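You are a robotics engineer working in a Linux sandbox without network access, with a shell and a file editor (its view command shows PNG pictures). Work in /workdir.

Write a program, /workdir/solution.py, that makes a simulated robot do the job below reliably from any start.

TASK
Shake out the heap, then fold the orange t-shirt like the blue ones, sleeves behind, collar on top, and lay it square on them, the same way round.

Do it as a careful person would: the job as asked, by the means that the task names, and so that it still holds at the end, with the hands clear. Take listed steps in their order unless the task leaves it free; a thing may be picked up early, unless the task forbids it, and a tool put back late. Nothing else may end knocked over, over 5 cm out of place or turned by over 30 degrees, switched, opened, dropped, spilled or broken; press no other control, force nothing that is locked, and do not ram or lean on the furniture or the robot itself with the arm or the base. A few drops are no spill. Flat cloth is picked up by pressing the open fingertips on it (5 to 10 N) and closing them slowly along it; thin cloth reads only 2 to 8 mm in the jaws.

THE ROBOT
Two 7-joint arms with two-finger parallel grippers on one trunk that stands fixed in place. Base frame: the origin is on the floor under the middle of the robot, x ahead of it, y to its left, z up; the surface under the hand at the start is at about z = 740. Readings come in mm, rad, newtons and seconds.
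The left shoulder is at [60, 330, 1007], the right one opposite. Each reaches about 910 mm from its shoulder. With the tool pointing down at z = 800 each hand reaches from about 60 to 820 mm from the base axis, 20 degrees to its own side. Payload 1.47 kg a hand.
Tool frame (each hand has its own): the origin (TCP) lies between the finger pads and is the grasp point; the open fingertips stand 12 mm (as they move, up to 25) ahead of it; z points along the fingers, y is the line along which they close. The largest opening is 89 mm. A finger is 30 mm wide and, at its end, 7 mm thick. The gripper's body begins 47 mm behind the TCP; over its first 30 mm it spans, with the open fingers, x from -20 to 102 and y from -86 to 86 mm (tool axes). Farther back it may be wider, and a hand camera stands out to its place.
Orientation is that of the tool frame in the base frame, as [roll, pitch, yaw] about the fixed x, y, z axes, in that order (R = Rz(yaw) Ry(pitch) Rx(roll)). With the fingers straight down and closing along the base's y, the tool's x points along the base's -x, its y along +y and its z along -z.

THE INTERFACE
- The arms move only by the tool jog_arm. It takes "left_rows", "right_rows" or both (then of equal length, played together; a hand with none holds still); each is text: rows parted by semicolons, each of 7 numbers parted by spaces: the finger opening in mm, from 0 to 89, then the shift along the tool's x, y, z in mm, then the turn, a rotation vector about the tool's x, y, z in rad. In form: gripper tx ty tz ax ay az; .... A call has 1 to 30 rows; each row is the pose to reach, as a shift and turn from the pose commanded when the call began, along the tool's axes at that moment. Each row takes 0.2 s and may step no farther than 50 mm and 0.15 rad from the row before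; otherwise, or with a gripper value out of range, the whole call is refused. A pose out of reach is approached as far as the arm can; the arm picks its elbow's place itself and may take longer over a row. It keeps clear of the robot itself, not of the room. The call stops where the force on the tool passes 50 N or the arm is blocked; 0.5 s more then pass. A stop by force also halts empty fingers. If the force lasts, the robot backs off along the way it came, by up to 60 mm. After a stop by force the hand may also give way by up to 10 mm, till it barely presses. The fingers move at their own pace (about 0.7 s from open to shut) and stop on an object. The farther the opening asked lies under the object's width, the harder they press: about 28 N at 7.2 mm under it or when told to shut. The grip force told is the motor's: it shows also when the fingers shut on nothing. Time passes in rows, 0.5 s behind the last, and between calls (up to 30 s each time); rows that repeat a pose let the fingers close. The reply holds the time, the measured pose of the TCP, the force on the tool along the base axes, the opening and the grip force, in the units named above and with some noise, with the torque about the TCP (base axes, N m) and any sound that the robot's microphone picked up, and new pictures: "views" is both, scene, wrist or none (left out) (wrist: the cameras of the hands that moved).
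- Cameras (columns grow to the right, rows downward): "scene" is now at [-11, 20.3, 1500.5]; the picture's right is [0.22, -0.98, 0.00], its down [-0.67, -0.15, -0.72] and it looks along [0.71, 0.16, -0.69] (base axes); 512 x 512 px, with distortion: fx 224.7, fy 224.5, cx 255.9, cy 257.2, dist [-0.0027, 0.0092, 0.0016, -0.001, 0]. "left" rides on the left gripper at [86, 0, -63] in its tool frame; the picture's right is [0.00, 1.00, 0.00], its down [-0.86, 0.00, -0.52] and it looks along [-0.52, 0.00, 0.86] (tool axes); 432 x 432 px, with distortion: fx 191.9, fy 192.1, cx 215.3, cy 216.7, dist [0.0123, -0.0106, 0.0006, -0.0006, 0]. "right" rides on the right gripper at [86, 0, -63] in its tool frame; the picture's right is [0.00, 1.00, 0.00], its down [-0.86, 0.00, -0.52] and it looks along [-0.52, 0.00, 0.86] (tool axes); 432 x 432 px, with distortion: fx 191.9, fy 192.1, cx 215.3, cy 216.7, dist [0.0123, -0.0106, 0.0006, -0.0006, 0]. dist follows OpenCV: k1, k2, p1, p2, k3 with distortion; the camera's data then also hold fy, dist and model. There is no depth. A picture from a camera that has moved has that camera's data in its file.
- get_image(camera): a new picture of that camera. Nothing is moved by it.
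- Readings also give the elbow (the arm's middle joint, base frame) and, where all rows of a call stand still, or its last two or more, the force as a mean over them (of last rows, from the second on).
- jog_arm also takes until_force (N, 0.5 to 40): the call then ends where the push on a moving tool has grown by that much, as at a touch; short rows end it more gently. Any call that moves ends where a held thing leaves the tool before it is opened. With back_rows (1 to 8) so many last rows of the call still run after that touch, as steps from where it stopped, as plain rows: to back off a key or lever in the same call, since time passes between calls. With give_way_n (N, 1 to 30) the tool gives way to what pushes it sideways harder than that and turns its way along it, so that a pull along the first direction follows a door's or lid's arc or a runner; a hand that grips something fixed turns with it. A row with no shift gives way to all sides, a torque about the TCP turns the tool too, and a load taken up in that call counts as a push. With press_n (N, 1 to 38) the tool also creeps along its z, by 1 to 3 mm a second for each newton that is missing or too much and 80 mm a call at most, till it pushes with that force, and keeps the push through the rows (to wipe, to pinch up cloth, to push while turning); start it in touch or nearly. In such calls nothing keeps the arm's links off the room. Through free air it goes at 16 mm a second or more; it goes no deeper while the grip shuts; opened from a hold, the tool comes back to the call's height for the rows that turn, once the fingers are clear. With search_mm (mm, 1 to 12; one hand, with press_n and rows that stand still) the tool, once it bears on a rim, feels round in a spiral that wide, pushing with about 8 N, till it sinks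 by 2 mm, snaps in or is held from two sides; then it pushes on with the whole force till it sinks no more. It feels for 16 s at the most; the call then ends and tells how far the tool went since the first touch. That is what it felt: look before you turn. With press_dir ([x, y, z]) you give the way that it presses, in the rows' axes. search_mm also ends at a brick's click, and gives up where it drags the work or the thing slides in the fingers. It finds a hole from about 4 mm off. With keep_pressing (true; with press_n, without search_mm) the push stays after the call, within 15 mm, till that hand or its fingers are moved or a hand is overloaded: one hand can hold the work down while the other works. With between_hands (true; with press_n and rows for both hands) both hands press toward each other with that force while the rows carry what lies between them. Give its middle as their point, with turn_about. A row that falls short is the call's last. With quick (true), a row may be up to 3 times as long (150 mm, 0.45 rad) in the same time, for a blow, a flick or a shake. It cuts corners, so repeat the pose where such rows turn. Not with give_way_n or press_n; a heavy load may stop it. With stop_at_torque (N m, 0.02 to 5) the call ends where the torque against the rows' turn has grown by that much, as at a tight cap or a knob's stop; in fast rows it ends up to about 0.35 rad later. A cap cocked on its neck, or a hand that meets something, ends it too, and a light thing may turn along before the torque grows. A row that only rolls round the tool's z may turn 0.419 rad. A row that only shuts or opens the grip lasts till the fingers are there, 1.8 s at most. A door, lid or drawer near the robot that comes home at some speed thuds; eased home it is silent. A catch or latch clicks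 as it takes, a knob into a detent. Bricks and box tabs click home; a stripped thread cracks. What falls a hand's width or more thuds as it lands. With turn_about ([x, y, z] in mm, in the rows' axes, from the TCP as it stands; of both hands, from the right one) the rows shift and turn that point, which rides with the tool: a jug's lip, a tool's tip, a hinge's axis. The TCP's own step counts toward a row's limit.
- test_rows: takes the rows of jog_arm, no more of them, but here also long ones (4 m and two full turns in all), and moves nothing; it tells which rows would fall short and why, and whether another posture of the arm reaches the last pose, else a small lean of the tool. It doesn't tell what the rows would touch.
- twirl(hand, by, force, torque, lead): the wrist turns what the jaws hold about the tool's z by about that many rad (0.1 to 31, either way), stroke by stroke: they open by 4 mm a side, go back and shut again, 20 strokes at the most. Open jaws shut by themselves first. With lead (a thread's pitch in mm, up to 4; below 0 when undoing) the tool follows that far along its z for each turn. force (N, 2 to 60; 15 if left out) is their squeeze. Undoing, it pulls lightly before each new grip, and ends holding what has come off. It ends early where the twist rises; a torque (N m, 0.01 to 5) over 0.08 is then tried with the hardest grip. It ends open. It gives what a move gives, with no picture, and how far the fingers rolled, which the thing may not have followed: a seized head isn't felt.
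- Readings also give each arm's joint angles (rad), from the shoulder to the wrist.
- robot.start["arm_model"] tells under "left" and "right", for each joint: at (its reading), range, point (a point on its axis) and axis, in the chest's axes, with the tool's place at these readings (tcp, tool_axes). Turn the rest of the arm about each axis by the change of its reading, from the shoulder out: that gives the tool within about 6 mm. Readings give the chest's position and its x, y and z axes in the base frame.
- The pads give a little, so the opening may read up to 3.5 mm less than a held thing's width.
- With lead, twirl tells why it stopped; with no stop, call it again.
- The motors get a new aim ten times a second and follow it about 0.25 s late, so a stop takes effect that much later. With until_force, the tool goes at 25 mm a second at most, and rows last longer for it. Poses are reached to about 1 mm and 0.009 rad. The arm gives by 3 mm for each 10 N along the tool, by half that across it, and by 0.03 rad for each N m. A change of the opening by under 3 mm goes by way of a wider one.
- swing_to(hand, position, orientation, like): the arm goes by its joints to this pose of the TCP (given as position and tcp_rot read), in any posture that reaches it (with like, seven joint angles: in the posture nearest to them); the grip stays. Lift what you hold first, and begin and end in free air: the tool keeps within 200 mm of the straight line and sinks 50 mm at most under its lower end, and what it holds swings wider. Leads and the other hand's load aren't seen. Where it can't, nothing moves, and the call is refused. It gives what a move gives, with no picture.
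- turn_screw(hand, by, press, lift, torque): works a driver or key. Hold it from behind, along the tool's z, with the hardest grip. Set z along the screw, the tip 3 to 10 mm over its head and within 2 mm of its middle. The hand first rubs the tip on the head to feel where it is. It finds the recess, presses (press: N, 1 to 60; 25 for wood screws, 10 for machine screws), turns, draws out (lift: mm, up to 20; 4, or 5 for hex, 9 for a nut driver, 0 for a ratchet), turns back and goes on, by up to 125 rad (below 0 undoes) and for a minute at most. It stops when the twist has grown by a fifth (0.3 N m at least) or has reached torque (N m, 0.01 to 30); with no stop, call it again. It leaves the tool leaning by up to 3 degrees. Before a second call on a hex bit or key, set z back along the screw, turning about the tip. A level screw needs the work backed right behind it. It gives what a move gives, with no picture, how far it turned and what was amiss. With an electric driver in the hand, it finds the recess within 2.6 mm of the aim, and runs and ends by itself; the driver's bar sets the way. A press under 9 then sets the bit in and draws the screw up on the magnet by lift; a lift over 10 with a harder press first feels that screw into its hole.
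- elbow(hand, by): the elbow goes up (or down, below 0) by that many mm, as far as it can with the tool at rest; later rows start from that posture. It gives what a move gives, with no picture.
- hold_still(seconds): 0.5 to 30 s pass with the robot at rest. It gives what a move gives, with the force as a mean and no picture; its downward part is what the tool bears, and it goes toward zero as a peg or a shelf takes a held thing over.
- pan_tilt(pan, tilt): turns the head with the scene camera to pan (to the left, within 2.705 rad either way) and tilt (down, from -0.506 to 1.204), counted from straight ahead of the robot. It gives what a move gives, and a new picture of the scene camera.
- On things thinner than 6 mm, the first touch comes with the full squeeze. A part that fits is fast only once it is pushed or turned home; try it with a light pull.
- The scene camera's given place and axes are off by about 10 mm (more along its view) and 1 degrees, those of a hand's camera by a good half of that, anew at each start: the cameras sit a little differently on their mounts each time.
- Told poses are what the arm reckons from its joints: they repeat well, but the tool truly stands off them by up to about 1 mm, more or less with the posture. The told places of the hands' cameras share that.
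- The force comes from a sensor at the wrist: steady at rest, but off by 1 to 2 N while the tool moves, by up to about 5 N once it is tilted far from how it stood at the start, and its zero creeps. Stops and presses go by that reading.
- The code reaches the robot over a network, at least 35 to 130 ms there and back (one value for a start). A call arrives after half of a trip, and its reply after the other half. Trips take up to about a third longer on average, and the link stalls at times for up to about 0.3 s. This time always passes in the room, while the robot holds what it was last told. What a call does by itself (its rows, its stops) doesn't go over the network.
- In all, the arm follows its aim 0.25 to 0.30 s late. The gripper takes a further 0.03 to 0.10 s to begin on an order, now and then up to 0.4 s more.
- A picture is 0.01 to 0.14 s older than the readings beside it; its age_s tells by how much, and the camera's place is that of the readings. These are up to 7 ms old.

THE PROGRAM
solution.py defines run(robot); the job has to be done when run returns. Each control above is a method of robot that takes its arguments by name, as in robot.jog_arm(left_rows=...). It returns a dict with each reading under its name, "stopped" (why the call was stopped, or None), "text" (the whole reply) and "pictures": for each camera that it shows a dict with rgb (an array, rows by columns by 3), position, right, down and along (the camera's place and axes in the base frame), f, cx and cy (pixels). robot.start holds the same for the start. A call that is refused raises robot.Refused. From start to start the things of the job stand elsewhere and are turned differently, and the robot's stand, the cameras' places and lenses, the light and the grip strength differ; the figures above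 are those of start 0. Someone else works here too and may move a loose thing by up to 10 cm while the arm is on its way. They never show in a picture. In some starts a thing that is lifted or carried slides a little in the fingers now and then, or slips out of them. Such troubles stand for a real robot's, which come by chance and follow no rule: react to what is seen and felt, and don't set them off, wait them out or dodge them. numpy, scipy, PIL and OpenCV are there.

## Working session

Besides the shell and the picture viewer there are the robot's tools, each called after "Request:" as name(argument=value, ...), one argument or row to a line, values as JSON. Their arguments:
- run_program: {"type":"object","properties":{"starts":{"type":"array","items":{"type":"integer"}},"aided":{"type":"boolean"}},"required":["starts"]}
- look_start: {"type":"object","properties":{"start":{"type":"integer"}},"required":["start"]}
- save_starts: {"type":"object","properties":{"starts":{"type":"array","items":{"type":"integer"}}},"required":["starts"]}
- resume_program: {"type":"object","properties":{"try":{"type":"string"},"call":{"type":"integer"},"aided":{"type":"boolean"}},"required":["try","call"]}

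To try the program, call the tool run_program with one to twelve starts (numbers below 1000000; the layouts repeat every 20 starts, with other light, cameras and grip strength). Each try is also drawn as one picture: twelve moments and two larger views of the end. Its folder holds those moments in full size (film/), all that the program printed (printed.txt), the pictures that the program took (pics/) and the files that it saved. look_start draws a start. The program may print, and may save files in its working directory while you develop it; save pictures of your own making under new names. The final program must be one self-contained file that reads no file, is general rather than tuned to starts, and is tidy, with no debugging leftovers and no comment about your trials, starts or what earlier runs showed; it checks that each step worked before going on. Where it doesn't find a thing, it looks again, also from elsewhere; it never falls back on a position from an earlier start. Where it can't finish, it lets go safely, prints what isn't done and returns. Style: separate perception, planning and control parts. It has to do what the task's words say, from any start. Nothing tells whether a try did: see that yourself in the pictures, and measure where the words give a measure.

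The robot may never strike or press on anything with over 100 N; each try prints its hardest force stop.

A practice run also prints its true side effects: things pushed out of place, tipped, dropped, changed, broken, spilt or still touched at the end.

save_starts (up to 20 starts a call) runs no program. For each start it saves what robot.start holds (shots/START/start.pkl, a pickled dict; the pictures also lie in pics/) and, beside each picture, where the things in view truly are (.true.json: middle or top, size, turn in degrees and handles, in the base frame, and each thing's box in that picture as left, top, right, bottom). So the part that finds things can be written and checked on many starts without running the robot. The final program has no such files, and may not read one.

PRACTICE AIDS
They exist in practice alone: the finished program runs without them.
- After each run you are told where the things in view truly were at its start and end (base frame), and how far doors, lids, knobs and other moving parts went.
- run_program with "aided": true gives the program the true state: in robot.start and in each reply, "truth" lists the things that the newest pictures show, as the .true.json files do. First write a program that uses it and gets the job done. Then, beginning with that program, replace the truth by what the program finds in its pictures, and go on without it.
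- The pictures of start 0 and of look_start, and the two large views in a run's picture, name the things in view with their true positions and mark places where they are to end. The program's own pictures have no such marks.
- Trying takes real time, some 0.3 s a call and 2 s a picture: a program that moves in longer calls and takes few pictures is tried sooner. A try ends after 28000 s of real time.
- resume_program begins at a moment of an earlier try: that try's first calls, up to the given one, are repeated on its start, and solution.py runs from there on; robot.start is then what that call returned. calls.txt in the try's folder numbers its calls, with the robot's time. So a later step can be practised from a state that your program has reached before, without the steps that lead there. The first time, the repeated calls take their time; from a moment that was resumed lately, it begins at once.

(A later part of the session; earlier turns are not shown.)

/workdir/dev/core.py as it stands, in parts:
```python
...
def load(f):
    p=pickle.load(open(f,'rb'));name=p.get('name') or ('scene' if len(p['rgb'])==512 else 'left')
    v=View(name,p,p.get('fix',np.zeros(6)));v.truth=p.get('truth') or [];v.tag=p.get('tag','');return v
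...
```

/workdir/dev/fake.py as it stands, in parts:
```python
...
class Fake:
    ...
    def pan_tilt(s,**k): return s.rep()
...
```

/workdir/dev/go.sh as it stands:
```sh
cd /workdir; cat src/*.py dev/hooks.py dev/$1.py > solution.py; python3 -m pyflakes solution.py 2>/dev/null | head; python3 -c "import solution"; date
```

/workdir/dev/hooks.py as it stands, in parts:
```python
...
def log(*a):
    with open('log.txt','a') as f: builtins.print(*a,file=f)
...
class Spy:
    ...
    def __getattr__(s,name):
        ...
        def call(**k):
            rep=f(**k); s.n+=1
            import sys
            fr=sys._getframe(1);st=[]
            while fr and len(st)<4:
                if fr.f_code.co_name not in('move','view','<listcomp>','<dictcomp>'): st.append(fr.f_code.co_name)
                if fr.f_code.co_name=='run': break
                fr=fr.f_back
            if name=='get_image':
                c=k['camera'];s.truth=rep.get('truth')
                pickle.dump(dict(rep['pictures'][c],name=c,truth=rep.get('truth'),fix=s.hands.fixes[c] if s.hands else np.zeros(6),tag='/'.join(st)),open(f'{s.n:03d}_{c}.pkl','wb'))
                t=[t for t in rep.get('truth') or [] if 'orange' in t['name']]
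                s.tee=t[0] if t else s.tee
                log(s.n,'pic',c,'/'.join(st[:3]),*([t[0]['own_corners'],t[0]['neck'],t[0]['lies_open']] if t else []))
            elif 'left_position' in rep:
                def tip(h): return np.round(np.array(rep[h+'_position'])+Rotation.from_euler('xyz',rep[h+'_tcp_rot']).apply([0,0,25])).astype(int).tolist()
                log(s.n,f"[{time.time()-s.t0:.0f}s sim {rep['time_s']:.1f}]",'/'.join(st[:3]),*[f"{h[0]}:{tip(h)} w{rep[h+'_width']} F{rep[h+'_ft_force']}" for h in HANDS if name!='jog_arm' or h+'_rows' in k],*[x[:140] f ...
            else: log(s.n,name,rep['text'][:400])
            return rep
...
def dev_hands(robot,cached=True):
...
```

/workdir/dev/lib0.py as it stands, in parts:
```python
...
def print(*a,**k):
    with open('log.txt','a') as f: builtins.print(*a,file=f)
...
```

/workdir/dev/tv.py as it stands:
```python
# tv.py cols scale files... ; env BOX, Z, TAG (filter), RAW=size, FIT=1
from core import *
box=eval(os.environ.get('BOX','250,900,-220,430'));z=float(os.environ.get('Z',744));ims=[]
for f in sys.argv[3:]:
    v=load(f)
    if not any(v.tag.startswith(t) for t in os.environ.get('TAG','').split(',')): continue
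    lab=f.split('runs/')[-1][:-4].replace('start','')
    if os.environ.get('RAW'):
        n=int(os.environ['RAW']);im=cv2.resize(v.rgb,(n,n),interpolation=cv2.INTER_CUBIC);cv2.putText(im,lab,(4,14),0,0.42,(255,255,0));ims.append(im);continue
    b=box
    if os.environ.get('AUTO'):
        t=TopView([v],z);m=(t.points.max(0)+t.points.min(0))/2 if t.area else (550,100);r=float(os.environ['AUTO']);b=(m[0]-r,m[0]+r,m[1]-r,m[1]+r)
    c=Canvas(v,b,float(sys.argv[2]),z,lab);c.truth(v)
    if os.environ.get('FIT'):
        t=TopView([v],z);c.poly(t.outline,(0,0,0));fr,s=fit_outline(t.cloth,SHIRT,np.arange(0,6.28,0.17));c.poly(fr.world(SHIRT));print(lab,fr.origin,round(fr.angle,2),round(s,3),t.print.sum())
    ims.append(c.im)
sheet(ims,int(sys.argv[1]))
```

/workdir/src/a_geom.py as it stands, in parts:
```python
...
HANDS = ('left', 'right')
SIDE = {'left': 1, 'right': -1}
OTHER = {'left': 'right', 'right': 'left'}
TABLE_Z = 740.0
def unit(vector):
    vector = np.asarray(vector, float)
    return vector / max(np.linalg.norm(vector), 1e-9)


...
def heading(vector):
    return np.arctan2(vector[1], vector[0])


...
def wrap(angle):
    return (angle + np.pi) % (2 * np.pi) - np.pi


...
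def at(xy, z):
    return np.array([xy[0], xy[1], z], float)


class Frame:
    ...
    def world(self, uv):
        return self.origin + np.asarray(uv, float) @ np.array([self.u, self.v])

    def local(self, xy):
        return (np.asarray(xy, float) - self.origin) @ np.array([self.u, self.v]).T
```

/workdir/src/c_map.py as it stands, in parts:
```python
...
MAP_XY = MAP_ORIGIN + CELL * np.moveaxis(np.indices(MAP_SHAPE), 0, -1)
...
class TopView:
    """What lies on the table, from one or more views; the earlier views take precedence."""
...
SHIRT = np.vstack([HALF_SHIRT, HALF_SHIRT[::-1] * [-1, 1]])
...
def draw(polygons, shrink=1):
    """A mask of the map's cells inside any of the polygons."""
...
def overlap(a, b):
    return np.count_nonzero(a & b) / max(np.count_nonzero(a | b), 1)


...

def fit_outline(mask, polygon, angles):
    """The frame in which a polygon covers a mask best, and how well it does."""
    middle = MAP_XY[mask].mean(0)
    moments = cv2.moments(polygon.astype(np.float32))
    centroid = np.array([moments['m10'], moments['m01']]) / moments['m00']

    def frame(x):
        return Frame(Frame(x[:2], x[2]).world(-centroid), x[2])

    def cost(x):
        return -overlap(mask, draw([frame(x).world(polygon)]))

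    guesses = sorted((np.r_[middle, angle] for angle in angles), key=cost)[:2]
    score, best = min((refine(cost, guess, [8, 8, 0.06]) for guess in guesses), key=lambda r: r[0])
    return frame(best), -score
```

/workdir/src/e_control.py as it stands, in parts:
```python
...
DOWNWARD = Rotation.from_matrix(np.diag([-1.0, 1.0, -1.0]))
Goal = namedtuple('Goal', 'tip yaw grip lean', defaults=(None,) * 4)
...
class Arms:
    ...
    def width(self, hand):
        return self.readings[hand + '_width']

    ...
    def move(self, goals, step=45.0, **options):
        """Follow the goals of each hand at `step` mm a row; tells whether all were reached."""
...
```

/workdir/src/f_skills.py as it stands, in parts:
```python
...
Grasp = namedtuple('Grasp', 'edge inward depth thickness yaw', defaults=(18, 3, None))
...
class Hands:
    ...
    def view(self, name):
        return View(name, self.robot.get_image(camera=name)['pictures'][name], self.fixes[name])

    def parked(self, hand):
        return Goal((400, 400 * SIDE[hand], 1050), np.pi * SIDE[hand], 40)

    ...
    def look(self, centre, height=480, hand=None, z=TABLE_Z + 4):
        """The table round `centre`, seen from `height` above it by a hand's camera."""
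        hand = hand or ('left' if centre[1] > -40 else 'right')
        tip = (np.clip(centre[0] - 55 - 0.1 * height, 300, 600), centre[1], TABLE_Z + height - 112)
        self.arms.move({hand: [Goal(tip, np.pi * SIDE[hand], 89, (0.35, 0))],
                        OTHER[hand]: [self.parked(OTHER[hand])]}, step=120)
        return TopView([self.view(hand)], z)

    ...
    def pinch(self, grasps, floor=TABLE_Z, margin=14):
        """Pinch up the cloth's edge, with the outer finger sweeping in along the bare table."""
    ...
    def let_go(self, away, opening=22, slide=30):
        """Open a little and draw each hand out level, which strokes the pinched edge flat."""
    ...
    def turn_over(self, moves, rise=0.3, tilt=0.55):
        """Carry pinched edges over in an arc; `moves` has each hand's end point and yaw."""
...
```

```bash
cd /workdir; cut -c1-230 runs/014_start12/log.txt | grep -v -E ' pic |^cal'; TAG=look BOX="280,640,-190,380" Z=748 python3 dev/tv.py 3 0.9 runs/014_start12/*.pkl
```

```text
{'left': array([790. , 255.1, 750.8,   4.7,   0.1,  -0. ]), 'right': array([794.7, -52.8, 751.5,  -4.7,   0.3,   0.2])}
2 [29s sim 83.2] turn_over/run l:[364, 250, 759] w2.3 F[-0.2, 0.1, 0.0] r:[364, -63, 761] w2.9 F[-0.1, 0.4, 0.1]
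3 [41s sim 86.2] let_go/run l:[324, 250, 804] w17.7 F[-0.4, -0.1, -0.2] r:[324, -63, 806] w17.7 F[0.2, 0.4, -0.1]
4 [42s sim 88.8] run l:[341, 249, 833] w17.7 F[-0.1, 0.3, 0.2] r:[348, -64, 856] w17.7 F[0.0, -0.1, -0.6] left hand out of reach, approached as far as the arm can: row 1 (row 1: joint 1, 5 at its end (1 is at the shoulder); short 
5 [44s sim 89.8] look/run l:[346, 218, 867] w88.9 F[-0.1, 0.0, 0.1] r:[369, -198, 934] w39.5 F[0.0, 0.1, -0.2] left hand out of reach, approached as far as the arm can: row 2 (row 2: joint 1, 5 at its end (1 is at the shoulder); s
7 [45s sim 91.7] pinch/fold_edge/run l:[472, 330, 800] w36.9 F[0.0, -0.8, -0.3]
9 [49s sim 93.0] pinch/fold_edge/run l:[478, 344, 743] w36.9 F[0.2, 0.2, 0.2]
10 [60s sim 95.0] pinch/fold_edge/run l:[473, 328, 742] w1.6 F[0.5, 1.4, 5.9]
width 1.6
11 [73s sim 98.0] turn_over/fold_edge/run l:[474, 168, 849] w1.6 F[0.2, 0.2, 0.0] left hand out of reach, approached as far as the arm can: row 8 (row 8: joint 1, 6 at its end (1 is at the shoulder); short by 7.0 mm and 0.
13 [79s sim 99.3] let_go/fold_edge/run l:[476, 167, 851] w17.7 F[-0.3, 0.0, 0.0] left hand out of reach, approached as far as the arm can: row 3 (row 3: joint 1, 6 at its end (1 is at the shoulder); short by 13.0 mm and 0
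14 [82s sim 100.5] look/run l:[355, 102, 1007] w88.9 F[0.0, 0.6, -0.1] r:[400, -399, 1051] w39.5 F[-0.1, 0.5, 0.1]
16 [84s sim 101.9] run l:[399, 400, 1048] w39.5 F[0.1, -0.6, 0.2]
17 [85s sim 103.3] pinch/fold_edge/run r:[485, -142, 800] w36.9 F[0.1, 0.4, 0.3]
19 [88s sim 104.7] pinch/fold_edge/run r:[489, -152, 743] w36.9 F[-0.3, 0.1, 0.3]
20 [97s sim 106.7] pinch/fold_edge/run r:[483, -135, 742] w1.6 F[0.7, -1.3, 6.7]
width 1.6
21 [111s sim 109.9] turn_over/fold_edge/run r:[475, 109, 763] w1.6 F[0.2, 0.3, -0.2]
23 [120s sim 112.5] let_go/fold_edge/run r:[489, 146, 805] w17.7 F[0.0, 0.3, 0.4]
24 [122s sim 115.5] look/run l:[355, 101, 1007] w88.9 F[-0.1, 0.2, -0.1] r:[400, -396, 1058] w39.5 F[0.0, 0.4, -0.1]
```

View /workdir/pics/a.png

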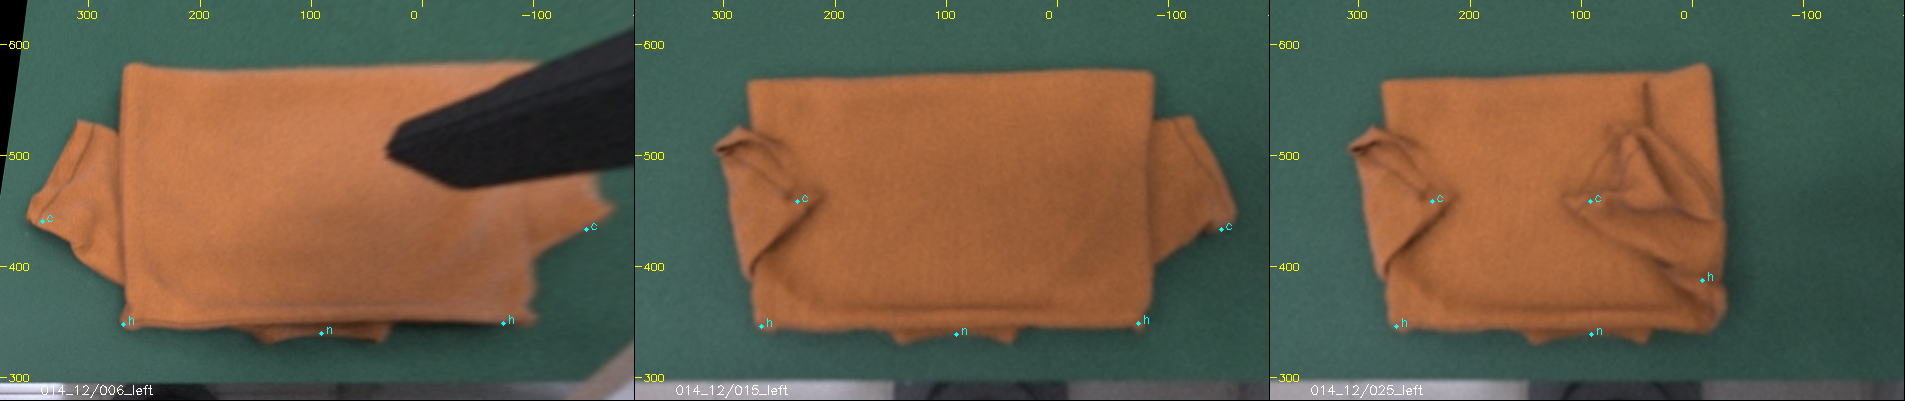

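```bash
cd /workdir; ls runs/014_start12 | grep -v pkl; python3 - <<'EOF'
import pickle,numpy as np
np.set_printoptions(precision=3,suppress=True)
for i in (12,):
    s=pickle.load(open(f'shots/{i}/start.pkl','rb'))
    m=s['arm_model']
    print(m.keys(), m['left'].keys())
    for h in ('left','right'):
        for k,v in m[h].items():
            if isinstance(v,list) and isinstance(v[0],dict):
                for j in v: print(h,j)
            else: print(h,k,v)
for i in range(20):
    s=pickle.load(open(f'shots/{i}/start.pkl','rb'));print(i,np.array(s['left_joint angles']).round(2),np.array(s['right_joint angles']).round(2))
    if i==5: break
EOF
```

```text
calls.txt
film
film.png
log.txt
pics
printed.txt
solution.py
dict_keys(['left', 'right']) dict_keys(['at', 'range', 'point', 'axis', 'slides', 'tcp', 'tool_axes'])
left at [0.69359, -0.23527, -0.24033, 2.09806, -0.05794, 1.27304, -2.66442]
left range [[-3.05433, 3.05433], [-2.02458, 2.05949], [-3.05433, 3.05433], [-0.05236, 3.15905], [-3.05433, 3.05433], [-1.65806, 3.10669], [-3.05433, 3.05433]]
left point [[60.0, 330.0, 0.0], [60.0, 330.0, 0.0], [7.5, 373.7, 284.9], [53.6, 351.6, 296.8], [366.8, 194.9, 270.2], [366.8, 194.9, 270.2], [434.3, 160.1, 173.1]]
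left axis [[0.0, 0.0, -1.0], [0.6393, 0.769, 0.0], [0.1792, -0.149, -0.9725], [0.4429, 0.8949, -0.0555], [-0.8493, 0.4386, 0.2937], [0.4588, 0.8886, -0.0002], [0.0004, 0.0, 1.0]]
left slides [False, False, False, False, False, False, False]
left tcp [434.2, 160.1, 23.3]
left tool_axes [[-1.0, -0.0006, 0.0004], [-0.0006, 1.0, 0.0], [-0.0004, 0.0, -1.0]]
right at [1.45613, -0.46565, -0.84788, 2.02685, -0.34732, 1.44339, -2.43247]
right range [[-3.05433, 3.05433], [-2.02458, 2.05949], [-3.05433, 3.05433], [-0.05236, 3.15905], [-3.05433, 3.05433], [-1.65806, 3.10669], [-3.05433, 3.05433]]
right point [[60.0, -330.0, 0.0], [60.0, -330.0, 0.0], [44.9, -460.7, 261.8], [87.6, -434.4, 277.4], [369.4, -226.9, 306.3], [369.4, -226.9, 306.3], [427.1, -177.4, 209.3]]
right axis [[0.0, 0.0, 1.0], [-0.9934, 0.1145, 0.0], [-0.0514, -0.4461, 0.8935], [-0.5805, 0.7414, 0.3368], [0.7523, 0.6466, -0.1267], [-0.6519, 0.7583, -0.001], [0.0009, -0.0006, -1.0]]
right slides [False, False, False, False, False, False, False]
right tcp [427.3, -177.5, 59.5]
right tool_axes [[-1.0, -0.0009, -0.0009], [-0.0009, 1.0, -0.0006], [0.0009, -0.0006, -1.0]]
0 [ 1.12 -0.42 -0.61  2.03 -0.23  1.46 -2.56] [-1.02  0.66  1.5   1.67 -0.66  1.45 -2.58]
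1 [ 2.18 -0.66 -1.63  1.73 -0.67  1.41 -2.47] [ 1.34 -0.65 -0.77  2.14 -0.43  1.5  -2.42]
2 [ 0.69 -0.28 -0.25  2.09 -0.07  1.32 -2.68] [ 1.39 -0.6  -0.83  2.19 -0.44  1.4  -2.41]
3 [ 0.68 -0.3  -0.25  2.06 -0.08  1.37 -2.69] [ 1.44 -0.4  -0.88  2.11 -0.32  1.31 -2.45]
4 [ 0.68 -0.26 -0.25  2.21 -0.07  1.18 -2.68] [ 1.45 -0.36 -0.89  2.12 -0.29  1.27 -2.46]
5 [ 1.06 -0.39 -0.39  2.09 -0.14  1.41 -2.42] [ 1.45 -0.34 -0.87  2.05 -0.27  1.33 -2.47]
```

View /workdir/runs/014_start12/film.png

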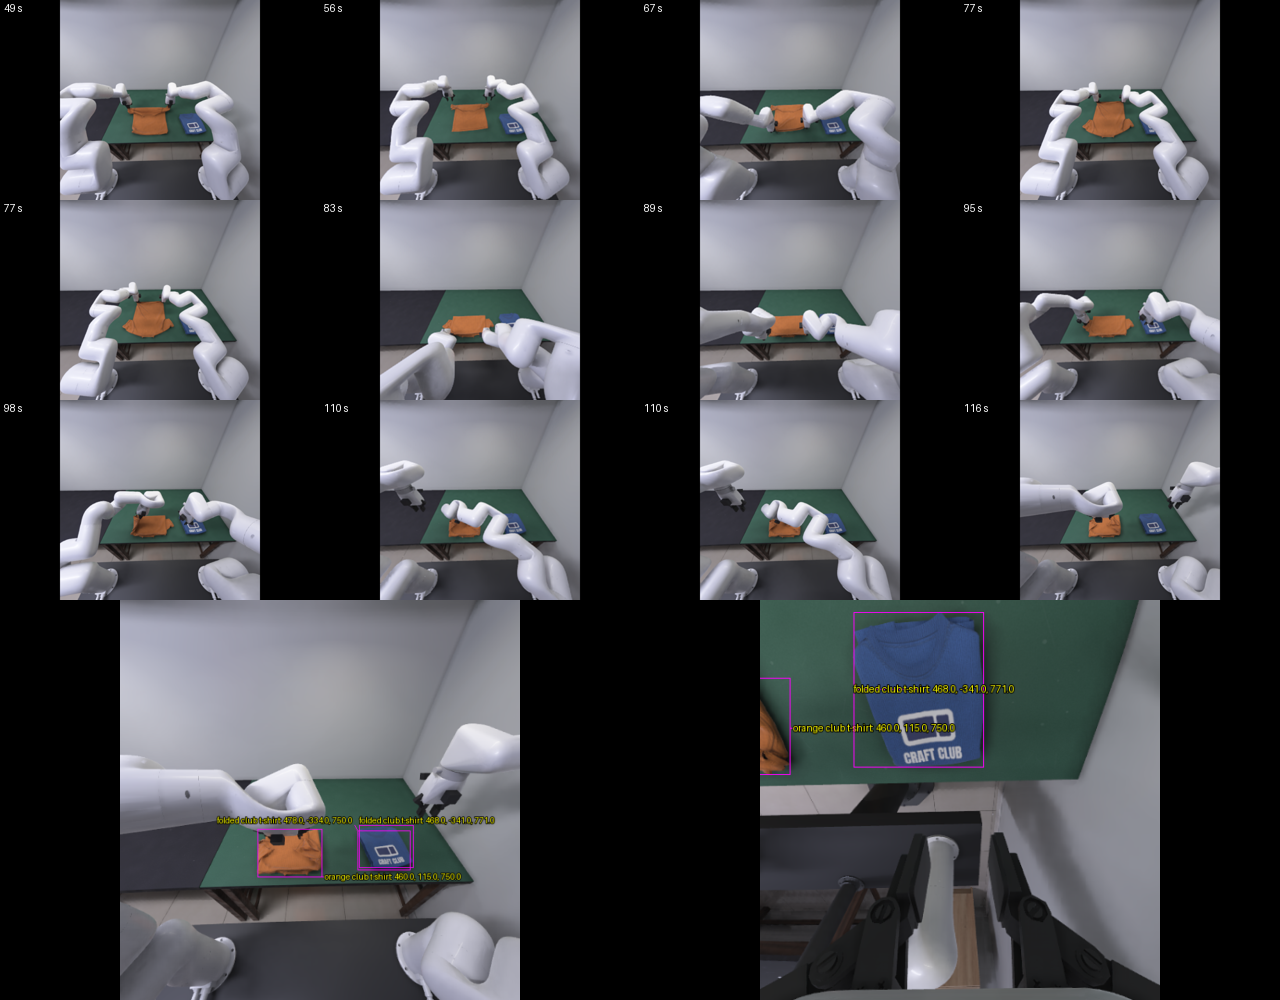

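```bash
cd /workdir; python3 - <<'EOF'
s=open('dev/hooks.py').read()
s=s.replace("F{rep[h+'_ft_force']}\"","F{rep[h+'_ft_force']} j{np.array(rep[h+'_joint angles'])}\"")
open('dev/hooks.py','w').write(s)
s=open('src/c_map.py').read()
s=s.replace('''def fit_outline(mask, polygon, angles):
    """The frame in which a polygon covers a mask best, and how well it does."""
''','''def fit_outline(mask, polygon, angles, within=True):
    """The frame in which a polygon covers a mask best `within` a region, and how well it does."""
''').replace("return -overlap(mask, draw([frame(x).world(polygon)]))","return -overlap(mask & within, draw([frame(x).world(polygon)]) & within)")
open('src/c_map.py','w').write(s)
EOF
cat > dev/e13.py <<'EOF'
def fold_edge(H,hand,fr,edge,normal,line,layers,depth=16,rise=0.35,dv=0):
    s=SIDE[hand];mir=np.array([s,1])
    n=unit(fr.world(np.array(normal)*mir)-fr.origin)
    e=H.pinch({hand:Grasp(edge,n,depth)})[hand]
    log('width',H.arms.width(hand))
    b=fr.local(e+n*depth);b[0]=2*s*line-b[0]+s*8;b[1]+=dv
    n2=n-2*(n@fr.u)*fr.u
    yaw=H.arms.state[hand][3]+wrap(heading(-n2)-heading(n))
    H.turn_over({hand:(at(fr.world(b),TABLE_Z+layers+16),yaw)},tilt=0.6,rise=rise)
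    H.view('scene')
    H.let_go({hand:-n2},opening=18)
def run(robot):
    H=dev_hands(robot);A=H.arms
    H.robot.pan_tilt(pan=0.0,tilt=0.8)
    A.move({h:[Goal((x,100+SIDE[h]*155,z),SIDE[h]*1.5*np.pi) for x,z in ((360,1260),(400,1200),(780,830),(850,800))] for h in HANDS})
    top=TopView([H.view('scene')]);fr,sc=fit_outline(top.cloth,SHIRT,[0],MAP_XY[...,0]<720);log(fr.origin,fr.angle,sc)
    H.turn_over({h:(at(fr.world((SIDE[h]*155,34)),TABLE_Z+20),A.state[h][3]) for h in HANDS},rise=0.3,tilt=0.5)
    H.let_go({h:-fr.v for h in HANDS},opening=18)
    top=H.look(fr.world((0,120)),380)
    fold_edge(H,'left',fr,fr.world((244,118)),(-0.92,-0.39),100,10,depth=18)
    top=H.look(fr.world((0,120)),380)
    H.arms.move({'left':[H.parked('left')]},step=120)
    fold_edge(H,'right',fr,fr.world((-171,30)),(-1,0),98,5)
    fold_edge(H,'right',fr,fr.world((-233,144)),(-0.92,-0.39),100,10,depth=18)
    top=H.look(fr.world((0,120)),380)
    H.view('scene')
EOF
sh dev/go.sh e13
```

```text
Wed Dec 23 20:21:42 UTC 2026
```

Request:
resume_program(
  try="006_start12",
  call=40,
  aided=true,
)

```text
start 12: the program ran to its end; ended at 121 s after 35 calls; force stops 0; side effects: none; picture: runs/015_start12/film.png
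truly, at the start (base frame, mm): orange club t-shirt middle [504.0, 93.0, 775.0], its own corners (two of the hem, then the upper outer ends) [[423.0, 98.0, 742.0], [499.0, 116.0, 741.0], [521.0, -5.0, 741.0], [443.0, 166.0, 744.0]], the middle of its top edge [595.0, 40.0, 741.0], 17% lying open; folded club t-shirt middle [468.0, -341.0, 771.0], turned -84.0 degrees; folded club t-shirt middle [478.0, -334.0, 750.0], turned -85.0 degrees
truly, at the end (base frame, mm): orange club t-shirt middle [541.0, 85.0, 751.0], its own corners (two of the hem, then the upper outer ends) [[439.0, 164.0, 770.0], [431.0, -42.0, 761.0], [533.0, -27.0, 786.0], [506.0, 107.0, 769.0]], the middle of its top edge [411.0, 96.0, 742.0], 37% lying open; folded club t-shirt middle [468.0, -341.0, 771.0], turned -84.0 degrees; folded club t-shirt middle [478.0, -334.0, 750.0], turned -85.0 degrees
```

```bash
cd /workdir; cut -c1-260 runs/015_start12/log.txt | grep -v -E '^cal|pic .* pinch' | sed 's/ F\[[^]]*\]//g'; TAG=look,run BOX="350,720,-190,380" Z=748 python3 dev/tv.py 3 0.9 runs/015_start12/*.pkl
```

```text
2 [5s sim 72.9] run l:[299, 253, 1234] w2.3 j[ 0.3 -0.5  0.   1.6  0.   2.   1.9] r:[298, -55, 1232] w7.5 j[ 1.1 -0.2 -0.2  1.4 -0.   2.   2.5]
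3 [27s sim 78.1] run l:[848, 255, 799] w2.3 j[ 0.2  1.1 -0.1  1.   0.1  0.8  1.6] r:[850, -57, 801] w7.5 j[ 0.5  1.1 -0.3  0.9  0.4  0.5  1.7]
4 pic scene run [[848.0, 272.0, 800.0], [847.0, -72.0, 803.0], [503.0, -134.0, 743.0], [506.0, 323.0, 754.0]] [411.0, 96.0, 742.0] 0.85
[416.5 101.9] -0.0048738657625711215 0.9421276892986867
5 [50s sim 83.6] turn_over/run l:[449, 257, 760] w2.3 j[ 1.9  0.6 -1.3  2.7  2.   0.3  0.3] r:[450, -54, 761] w7.5 j[ 1.6  0.4 -1.   2.5 -0.7  0.   3. ]
6 [56s sim 86.2] let_go/run l:[410, 257, 805] w17.7 j[ 2.6  0.4 -2.   2.9  1.5  0.   0.8] r:[409, -54, 805] w17.7 j[ 2.3  0.3 -1.5  2.6 -0.5  0.2  2.9]
7 [57s sim 89.2] look/run l:[441, 102, 1007] w88.4 j[ 2.7  0.6 -2.2  2.3  0.4  1.   0.2] r:[398, -401, 1050] w39.5 j[ 2.5  0.5 -2.8  2.2  0.2  1.4 -0.4]
8 pic left look/run [[445.0, 277.0, 747.0], [437.0, -68.0, 748.0], [503.0, -134.0, 742.0], [505.0, 324.0, 754.0]] [411.0, 96.0, 742.0] 0.51
9 [60s sim 91.5] pinch/fold_edge/run l:[535, 347, 801] w38.7 j[ 2.4 -0.3 -2.4  2.2 -0.3  0.7 -0.2]
11 [64s sim 92.9] pinch/fold_edge/run l:[530, 337, 743] w38.7 j[ 2.4 -0.4 -2.5  2.2 -0.5  0.6 -0.1]
12 [74s sim 94.9] pinch/fold_edge/run l:[525, 321, 742] w2.9 j[ 2.5 -0.4 -2.4  2.2 -0.5  0.6 -0. ]
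width 2.9
13 [93s sim 98.9] turn_over/fold_edge/run l:[521, 90, 764] w2.9 j[ 3.1 -1.2 -1.9  1.5 -1.3  1.9  1.7]
14 pic scene fold_edge/run [[438.0, 159.0, 767.0], [437.0, -68.0, 748.0], [503.0, -134.0, 742.0], [502.0, 96.0, 769.0]] [411.0, 96.0, 742.0] 0.41
15 [102s sim 100.4] let_go/fold_edge/run l:[527, 77, 765] w17.9 j[ 3.1 -1.5 -1.6  1.4 -1.6  2.1  1.7] left hand out of reach, approached as far as the arm can: row 4 (row 4: joint 1 at its end (1 is at the shoulder); short by 16.0 mm and 0.0 
16 [104s sim 101.6] look/run l:[444, 101, 1008] w88.9 j[ 2.5 -1.5 -0.9  2.2 -1.4  2.   1.5] r:[399, -400, 1050] w39.5 j[ 2.5  0.5 -2.8  2.2  0.2  1.4 -0.4]
17 pic left look/run [[438.0, 164.0, 770.0], [437.0, -68.0, 748.0], [503.0, -134.0, 742.0], [505.0, 107.0, 769.0]] [411.0, 96.0, 742.0] 0.41
18 [106s sim 103.0] run l:[399, 399, 1051] w39.5 j[ 2.  -1.6 -0.6  2.  -1.1  2.5  1. ]
19 [107s sim 104.9] pinch/fold_edge/run r:[445, -72, 801] w36.9 j[ 2.7 -0.4 -2.1  2.2 -0.5  0.8  0.9]
21 [111s sim 106.2] pinch/fold_edge/run r:[445, -76, 744] w36.9 j[ 2.8 -0.5 -2.2  2.2 -0.7  0.7  1.1]
22 [122s sim 108.2] pinch/fold_edge/run r:[447, -57, 742] w0.0 j[ 2.9 -0.6 -2.2  2.2 -0.7  0.7  1.1]
width 0.0
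23 [128s sim 110.2] turn_over/fold_edge/run r:[445, 12, 799] w0.0 j[ 3.1 -1.3 -1.7  1.6 -1.3  1.8  1.5] right hand out of reach, approached as far as the arm can: row 6 (row 6: joint 1 at its end (1 is at the shoulder); short by 6.0 mm and 0
24 pic scene fold_edge/run [[438.0, 164.0, 770.0], [435.0, -67.0, 742.0], [503.0, -134.0, 742.0], [506.0, 107.0, 769.0]] [411.0, 96.0, 742.0] 0.41
25 [130s sim 111.3] let_go/fold_edge/run r:[446, 13, 801] w17.9 j[ 3.1 -1.4 -1.5  1.6 -1.4  1.9  1.5] right hand out of reach, approached as far as the arm can: row 2 (row 2: joint 1 at its end (1 is at the shoulder); short by 3.0 mm and 0.0 
26 [131s sim 112.4] pinch/fold_edge/run r:[560, -135, 801] w38.7 j[ 2.4 -1.6 -1.4  1.8 -1.5  1.7  0.8]
28 [134s sim 113.8] pinch/fold_edge/run r:[561, -137, 744] w38.7 j[ 2.4 -1.6 -1.5  1.9 -1.6  1.6  0.7]
29 [146s sim 115.8] pinch/fold_edge/run r:[555, -119, 742] w2.9 j[ 2.5 -1.6 -1.5  1.9 -1.6  1.6  0.8]
width 2.9
30 [157s sim 118.0] turn_over/fold_edge/run r:[554, -9, 838] w2.9 j[ 3.1 -1.3 -1.5  1.3 -1.5  1.9  1.2] right hand out of reach, approached as far as the arm can: row 7 (row 7: joint 1 at its end (1 is at the shoulder); short by 19.0 mm and 0
31 pic scene fold_edge/run [[438.0, 164.0, 770.0], [430.0, -34.0, 762.0], [518.0, -36.0, 848.0], [506.0, 107.0, 769.0]] [411.0, 96.0, 742.0] 0.35
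32 [165s sim 119.1] let_go/fold_edge/run r:[554, -9, 839] w17.7 j[ 3.1 -1.3 -1.5  1.3 -1.5  1.9  1.2] right hand out of reach, approached as far as the arm can: row 2 (row 2: joint 1 at its end (1 is at the shoulder); short by 4.0 mm and 0.0 
33 [169s sim 120.7] look/run l:[443, 99, 1009] w88.9 j[ 2.5 -1.4 -0.9  2.2 -1.4  2.   1.5] r:[399, -402, 1048] w39.5 j[ 1.8 -1.5 -0.7  2.  -1.   2.3  0.9]
34 pic left look/run [[439.0, 164.0, 770.0], [431.0, -42.0, 761.0], [533.0, -27.0, 786.0], [506.0, 107.0, 769.0]] [411.0, 96.0, 742.0] 0.37
35 pic scene run [[439.0, 164.0, 770.0], [431.0, -42.0, 761.0], [533.0, -27.0, 786.0], [506.0, 107.0, 769.0]] [411.0, 96.0, 742.0] 0.37
```

View /workdir/pics/a.png

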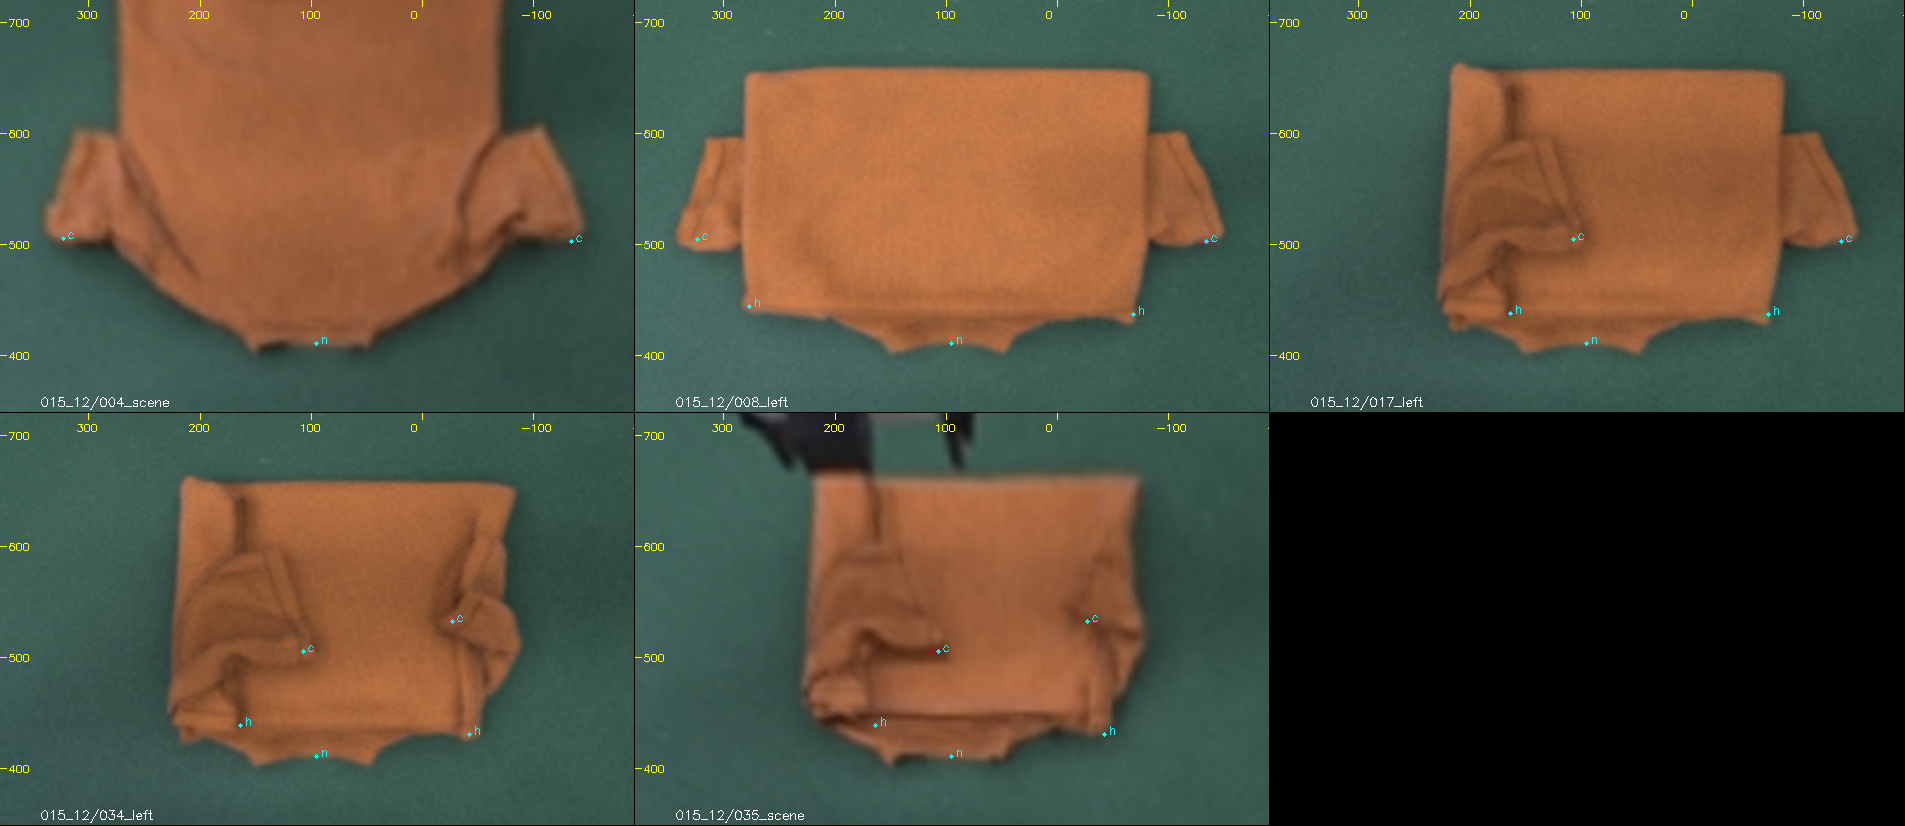

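```bash
cd /workdir; cat > dev/e14.py <<'EOF'
def run(robot):
    H=dev_hands(robot);A=H.arms
    Z=TABLE_Z+30
    def reset(like):
        A.move({h:[H.parked(h)] for h in HANDS},step=120)
        for h in HANDS:
            A.readings.update(H.robot.swing_to(hand=h,position=A.readings[h+'_position'],orientation=A.readings[h+'_tcp_rot'],like=like))
            log('elbow',A.readings[h+'_elbow'])
    def both(x,dy,z,yaw,lean=(0,0),step=100,yc=-100): A.move({h:[Goal((x,yc+SIDE[h]*dy,z),SIDE[h]*yaw*np.pi,20,(lean[0],SIDE[h]*lean[1]))] for h in HANDS},step=step)
    for like in ([-1.0,0.6,0.95,1.9,-0.5,1.5,0.3],[-1.0,1.0,1.1,1.9,-0.9,1.5,0.0]):
        log('==== like',like);reset(like)
        both(420,155,Z+100,1.5,yc=100);both(360,155,1260,1.5,yc=100,step=45);both(850,155,Z+100,1.5,yc=100,step=45)
        both(600,155,Z+200,1.5,(0.2,0),yc=100,step=45);both(420,155,Z+100,1.5,(0.5,0),yc=100,step=45)
        H.look((530,100),380)
        for h,y in (('left',340),('right',-140)):
            A.move({OTHER[h]:[H.parked(OTHER[h])]},step=120)
            A.move({h:[Goal((530,y,Z+100),SIDE[h]*(np.pi+0.4))]},step=100)
            A.move({h:[Goal((530,100-SIDE[h]*60,Z+100),SIDE[h]*(np.pi-0.4),lean=(0,SIDE[h]*0.6))]},step=45)
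        A.move({h:[H.parked(h)] for h in HANDS},step=120)
        both(660,90,Z+100,1.5,(0,-0.25),yc=100);both(560,90,1080,1.5,(0,-0.25),yc=100,step=45)
        both(600,90,1080,1.5,(0,-0.25),yc=-340,step=45);both(346,90,Z+100,1.5,(0.4,-0.25),yc=-340,step=45)
EOF
sh dev/go.sh e14
```

```text
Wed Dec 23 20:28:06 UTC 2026
```

Request:
resume_program(
  try="006_start12",
  call=46,
)

```text
start 12: the program ran to its end; ended at 184 s after 43 calls; force stops 0; side effects: none; picture: runs/016_start12/film.png
truly, at the start (base frame, mm): orange club t-shirt middle [504.0, 93.0, 775.0], its own corners (two of the hem, then the upper outer ends) [[423.0, 98.0, 742.0], [499.0, 116.0, 741.0], [521.0, -5.0, 741.0], [443.0, 166.0, 744.0]], the middle of its top edge [595.0, 40.0, 741.0], 17% lying open; folded club t-shirt middle [468.0, -341.0, 771.0], turned -84.0 degrees; folded club t-shirt middle [478.0, -334.0, 750.0], turned -85.0 degrees
truly, at the end (base frame, mm): orange club t-shirt middle [561.0, 98.0, 744.0], its own corners (two of the hem, then the upper outer ends) [[796.0, 272.0, 752.0], [812.0, -61.0, 755.0], [435.0, -147.0, 747.0], [441.0, 341.0, 755.0]], the middle of its top edge [340.0, 91.0, 742.0], 96% lying open; folded club t-shirt middle [468.0, -341.0, 771.0], turned -84.0 degrees; folded club t-shirt middle [478.0, -334.0, 750.0], turned -85.0 degrees
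```

```bash
cd /workdir; cut -c1-330 runs/016_start12/log.txt | grep -v -E '^cal|pic ' | sed -E 's/ F\[[^]]*\]//g; s/ w[0-9.]+//g; s/\[[0-9]+s sim//; s/ +/ /g'
```

```text
==== like [-1.0, 0.6, 0.95, 1.9, -0.5, 1.5, 0.3]
2 82.8] reset/run l:[400, 399, 1051] j[ 0.2 -0.5 -0.3 2.2 -0.2 1.4 -0. ] r:[399, -401, 1050] j[ 0.3 -0.5 -0.4 2.2 -0.2 1.4 -0. ]
3 84.9] reset/run l:[400, 399, 1051] j[-0.2 -0.5 -0. 2.2 0. 1.4 -0.2] r:[399, -401, 1050] j[ 0.3 -0.5 -0.4 2.2 -0.2 1.4 -0. ]
elbow [-19.0, 316.1, 1293.9]
4 86.3] reset/run l:[400, 399, 1051] j[-0.2 -0.5 -0. 2.2 0. 1.4 -0.2] r:[400, -400, 1050] j[-0.2 -0.4 -0. 2.2 0. 1.4 -0.2]
elbow [-17.9, -315.1, 1293.8]
5 88.7] both/run l:[421, 253, 872] j[-0.3 -0.3 0.5 2.5 0.2 0.9 1.6] r:[420, -56, 871] j[-0.2 0. 0.9 2.2 -0. 0.9 2.3]
6 91.9] both/run l:[358, 256, 1261] j[-0.3 -0.3 0.4 1.4 0.1 2.1 1.7] r:[359, -57, 1260] j[-0.1 0.1 1. 1. -0.1 2.1 2.4]
7 96.1] both/run l:[851, 253, 875] j[-0.1 1. 0.4 1. -0.4 0.9 1.8] r:[850, -54, 874] j[ 0. 1.1 0.6 0.9 -0.8 0.7 2.2]
8 98.9] both/run l:[600, 253, 972] j[-0.4 0.1 0.5 1.9 -0.1 0.9 1.8] r:[601, -56, 970] j[-0.2 0.4 0.9 1.6 -0.5 1.1 2.3]
9 101.3] both/run l:[422, 253, 871] j[-0.1 -0.6 0.5 3. 0.3 0.2 1.6] r:[420, -55, 870] j[-0.3 -0.3 1.1 2.6 -0.2 0.3 2.6]
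10 103.0] look/run l:[437, 99, 1009] j[ 0.2 -0.4 0.4 2.3 -0.1 0.9 0.6] r:[399, -399, 1049] j[ 0.3 -0.5 -0.4 2.2 -0.2 1.4 -0. ]
12 104.0] run r:[400, -400, 1050] j[ 0.3 -0.5 -0.4 2.2 -0.2 1.4 -0. ]
13 105.2] run l:[532, 339, 872] j[-0.1 0.1 0. 2.2 0. 0.9 0.4]
14 107.4] run l:[531, 38, 874] j[ 0.6 0.7 0.3 1.2 -0.6 1.7 0.5]
15 109.7] run l:[401, 399, 1050] j[-0. -0.5 -0.1 2.2 -0.1 1.4 -0.1]
16 111.2] run r:[530, -139, 871] j[ 0.5 0.2 -0.1 2. 0. 0.9 0.8]
17 113.7] run r:[530, 161, 871] j[ 1. 0.9 -0. 0.9 -0.4 1.4 0.7]
18 116.4] run l:[400, 401, 1051] j[-0. -0.5 -0.1 2.2 -0.1 1.4 -0.1] r:[399, -401, 1050] j[ 0.4 -0.5 -0.5 2.2 -0.2 1.5 0. ]
19 119.0] both/run l:[661, 188, 875] j[0.1 0.5 0. 1.6 0.3 1. 1.6] r:[659, 11, 871] j[ 0.6 0.8 -0.2 1.2 0.4 1.1 1.8]
20 121.6] both/run l:[560, 189, 1082] j[0.1 0.1 0. 1.6 0.2 1.4 1.7] r:[560, 9, 1081] j[ 0.7 0.3 -0.2 1.2 0.3 1.4 2. ]
21 125.0] both/run l:[600, -249, 1085] j[0.7 0.7 0.2 1. 0.1 0.9 2.3] r:[599, -429, 1080] j[ 0.1 0.4 -0.5 1.2 0.4 1.7 1.2]
22 128.0] both/run l:[349, -251, 874] j[ 1.4 0.4 -0.2 1.9 -0.4 0.5 3.1] r:[347, -430, 870] j[-0.1 -0.8 -0.6 3. 0. 0.7 1. ]
==== like [-1.0, 1.0, 1.1, 1.9, -0.9, 1.5, 0.0]
23 130.6] reset/run l:[400, 398, 1051] j[ 1.1 -0.8 -0.8 2.1 -0.6 1.6 0.4] r:[399, -403, 1049] j[ 0.4 -0.5 -0.5 2.2 -0.2 1.5 0. ]
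24 136.0] reset/run l:[401, 398, 1051] j[-1.9 1. 2.3 2.1 -0.7 1.7 0.5] r:[398, -402, 1049] j[ 0.4 -0.5 -0.5 2.2 -0.2 1.5 0. ]
elbow [22.9, 550.1, 1204.1]
25 140.6] reset/run l:[401, 398, 1051] j[-1.9 1. 2.3 2.1 -0.7 1.7 0.5] r:[399, -403, 1048] j[-2. 0.9 2.3 2.1 -0.7 1.7 0.5]
elbow [15.8, -546.0, 1206.9]
26 143.1] both/run l:[422, 253, 871] j[-2. 0.4 2.2 2.5 -0.4 0.9 2.1] r:[418, -57, 871] j[-1.7 -0. 2.4 2.2 0. 0.9 2.2]
27 145.5] both/run l:[359, 254, 1260] j[-2. 0.4 2.6 1.4 -0.2 2.1 2.1] r:[358, -59, 1261] j[-1.7 -0.1 2.4 1. 0. 2.1 2.3]
28 149.4] both/run l:[852, 252, 874] j[-2.7 -1.1 2.4 0.9 0.8 1. 1.4] r:[848, -58, 872] j[-2.5 -1.1 2.5 0.9 0.8 0.7 1.6]
29 152.2] both/run l:[601, 253, 972] j[-1.9 -0.2 1.9 1.9 0.2 0.9 1.6] r:[599, -57, 970] j[-1.9 -0.4 2.2 1.6 0.3 1.1 1.9]
30 154.9] both/run l:[421, 252, 872] j[-2.3 0.6 2.5 2.9 -1.1 0.5 2.6] r:[419, -56, 870] j[-1.8 0.2 2.6 2.5 -0.9 0.5 3.1]
31 157.3] look/run l:[438, 99, 1009] j[-1.6 0.5 2.4 2.3 -0.7 1.1 1.1] r:[398, -403, 1049] j[-1.8 1.1 2.3 2.1 -0.8 1.9 0.6]
33 158.3] run r:[398, -403, 1049] j[-1.8 1.1 2.3 2.1 -0.8 1.9 0.6]
34 160.5] run l:[531, 336, 872] j[-1.3 0.5 1.4 2.1 -0.5 1. 0.8]
35 163.5] run l:[531, 38, 873] j[ 0.2 0.9 0.9 1.2 -1. 1.9 0.7]
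36 165.2] run l:[401, 398, 1050] j[-0.7 -0.5 0.4 2.2 0.2 1.4 -0.4]
37 166.8] run r:[528, -141, 870] j[-0.8 0.8 1.4 2. -0.8 1.2 1.3]
38 169.8] run r:[529, 158, 873] j[ 0.5 1.1 1. 0.9 -1.2 1.6 1. ]
39 172.7] run l:[401, 399, 1050] j[-0.7 -0.5 0.4 2.2 0.2 1.4 -0.4] r:[399, -401, 1049] j[-0.7 -0.5 0.4 2.2 0.2 1.4 -0.4]
40 175.3] both/run l:[661, 187, 874] j[-0.4 0.6 0.7 1.6 -0.1 1. 1.8] r:[660, 9, 872] j[ 0.1 0.8 0.6 1.2 -0.2 1.1 2.1]
41 177.9] both/run l:[560, 188, 1082] j[-0.5 0.1 0.7 1.6 0.2 1.4 1.8] r:[559, 7, 1080] j[-0. 0.4 0.7 1.3 -0.1 1.4 2.2]
42 180.5] both/run l:[600, -251, 1084] j[ 0.4 0.8 0.7 0.9 -0.4 0.9 2.5] r:[598, -432, 1078] j[-0.7 0.4 0.5 1.2 0.1 1.6 1.4]
43 183.5] both/run l:[350, -251, 873] j[ 1.4 0.4 -0.2 1.9 -0.4 0.5 3.1] r:[345, -432, 869] j[-0.8 -0.7 0.2 2.9 0.8 0.9 0.4]
```

```bash
cd /workdir/dev; cat > kin.py <<'EOF'
from core import *
M=pickle.load(open('/workdir/shots/12/start.pkl','rb'))['arm_model']
def fk(h,q):
    m=M[h];R=Rotation.identity();t=np.zeros(3)
    for a,p,d in zip(m['axis'],m['point'],np.array(q)-m['at']):
        r=Rotation.from_rotvec(unit(a)*d);t=R.apply(np.array(p)-r.apply(p))+t;R=R*r
    T=R*Rotation.from_matrix(np.array(m['tool_axes']).T)
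    return R.apply(m['tcp'])+t+[0,0,1007]+T.apply([0,0,25]),T
def ik(h,p,R,q,n=60):
    q=np.array(q,float)
    def err(q):
        a,T=fk(h,q);return np.r_[(p-a)/300,(R*T.inv()).as_rotvec()]
    for _ in range(n):
        e=err(q)
        if np.linalg.norm(e)<1e-4: break
        J=np.array([(e-err(q+1e-5*d))/1e-5 for d in np.eye(7)]).T
        dq=J.T@np.linalg.solve(J@J.T+1e-3*np.eye(6),e);q+=dq/max(1,abs(dq).max()/0.2)
    return q,np.linalg.norm(err(q))
if __name__=='__main__':
    np.set_printoptions(precision=2)
    for z in (760,800,900,1000):
        for d in (250,300,350,400,450,500,550,600):
            q=[0,-0.3,0,2.2,0,1,0];r=[]
            for l in (0,0.2,0.4,0.6,0.8):
                q,e=ik('left',np.array([60+d,330,z]),Rotation.from_rotvec([0,-l,0])*Rotation.from_euler('z',np.pi)*DOWNWARD,q);r.append(f'{q[5]:5.2f}/{q[3]:.1f}' if e<1e-3 else '   x    ')
            print(z,d,*r)
EOF
python3 kin.py
```

```text
760 250  0.48/3.0  0.23/3.2 -0.13/3.4 -1.03/3.4 -1.93/3.2
760 300  0.46/2.9  0.16/3.0 -0.22/3.2 -0.82/3.3 -1.54/3.2
760 350  0.48/2.7  0.17/2.9 -0.21/3.0 -0.70/3.1 -1.28/3.1
760 400  0.52/2.5  0.20/2.7 -0.17/2.8 -0.61/3.0 -1.10/3.0
760 450  0.57/2.3  0.25/2.5 -0.11/2.7 -0.51/2.8 -0.96/2.8
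760 500  0.64/2.1  0.31/2.3 -0.04/2.5 -0.43/2.6 -0.83/2.7
760 550  0.72/1.9  0.39/2.1  0.04/2.3 -0.34/2.4 -0.72/2.5
760 600  0.82/1.7  0.48/1.9  0.12/2.1 -0.24/2.3 -0.61/2.3
800 250  0.69/3.0  0.53/3.2  0.43/3.4    x     -0.34/3.7
800 300  0.63/2.8  0.39/3.0  0.10/3.2 -0.36/3.3 -1.22/3.3
800 350  0.62/2.7  0.35/2.8  0.02/3.0 -0.42/3.2 -1.03/3.2
800 400  0.64/2.5  0.35/2.7  0.01/2.9 -0.40/3.0 -0.90/3.0
800 450  0.68/2.3  0.38/2.5  0.04/2.7 -0.35/2.8 -0.80/2.9
800 500  0.74/2.1  0.42/2.3  0.08/2.5 -0.29/2.6 -0.70/2.7
800 550  0.82/1.9  0.49/2.1  0.14/2.3 -0.22/2.5 -0.61/2.6
800 600  0.91/1.6  0.56/1.9  0.21/2.1 -0.15/2.3 -0.52/2.4
900 250  1.12/2.8  1.01/3.0  0.96/3.2  1.13/3.4    x    
900 300  1.02/2.7  0.85/2.9  0.68/3.0  0.55/3.2  0.64/3.5
900 350  0.98/2.5  0.75/2.7  0.52/2.9  0.26/3.1 -0.09/3.3
900 400  0.96/2.4  0.71/2.6  0.44/2.8  0.12/2.9 -0.27/3.1
900 450  0.97/2.2  0.70/2.4  0.40/2.6  0.07/2.8 -0.32/2.9
900 500  1.01/2.0  0.71/2.2  0.40/2.4  0.06/2.6 -0.32/2.8
900 550  1.06/1.8  0.75/2.0  0.42/2.3  0.08/2.4 -0.29/2.6
900 600  1.14/1.5  0.81/1.8  0.47/2.1  0.12/2.3 -0.25/2.4
1000 250  1.42/2.5  1.29/2.7  1.19/2.8  1.12/3.0  1.14/3.2
1000 300  1.34/2.4  1.17/2.6  1.01/2.8  0.86/3.0  0.75/3.1
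1000 350  1.28/2.3  1.08/2.5  0.87/2.7  0.66/2.9  0.44/3.1
1000 400  1.26/2.1  1.02/2.4  0.78/2.6  0.53/2.8  0.24/2.9
1000 450  1.26/2.0  1.00/2.2  0.73/2.4  0.44/2.6  0.12/2.8
1000 500  1.28/1.8  1.00/2.0  0.71/2.3  0.40/2.5  0.06/2.7
1000 550  1.33/1.6  1.02/1.8  0.71/2.1  0.39/2.3  0.04/2.5
1000 600  1.41/1.3  1.07/1.6  0.74/1.9  0.40/2.1  0.05/2.3
```

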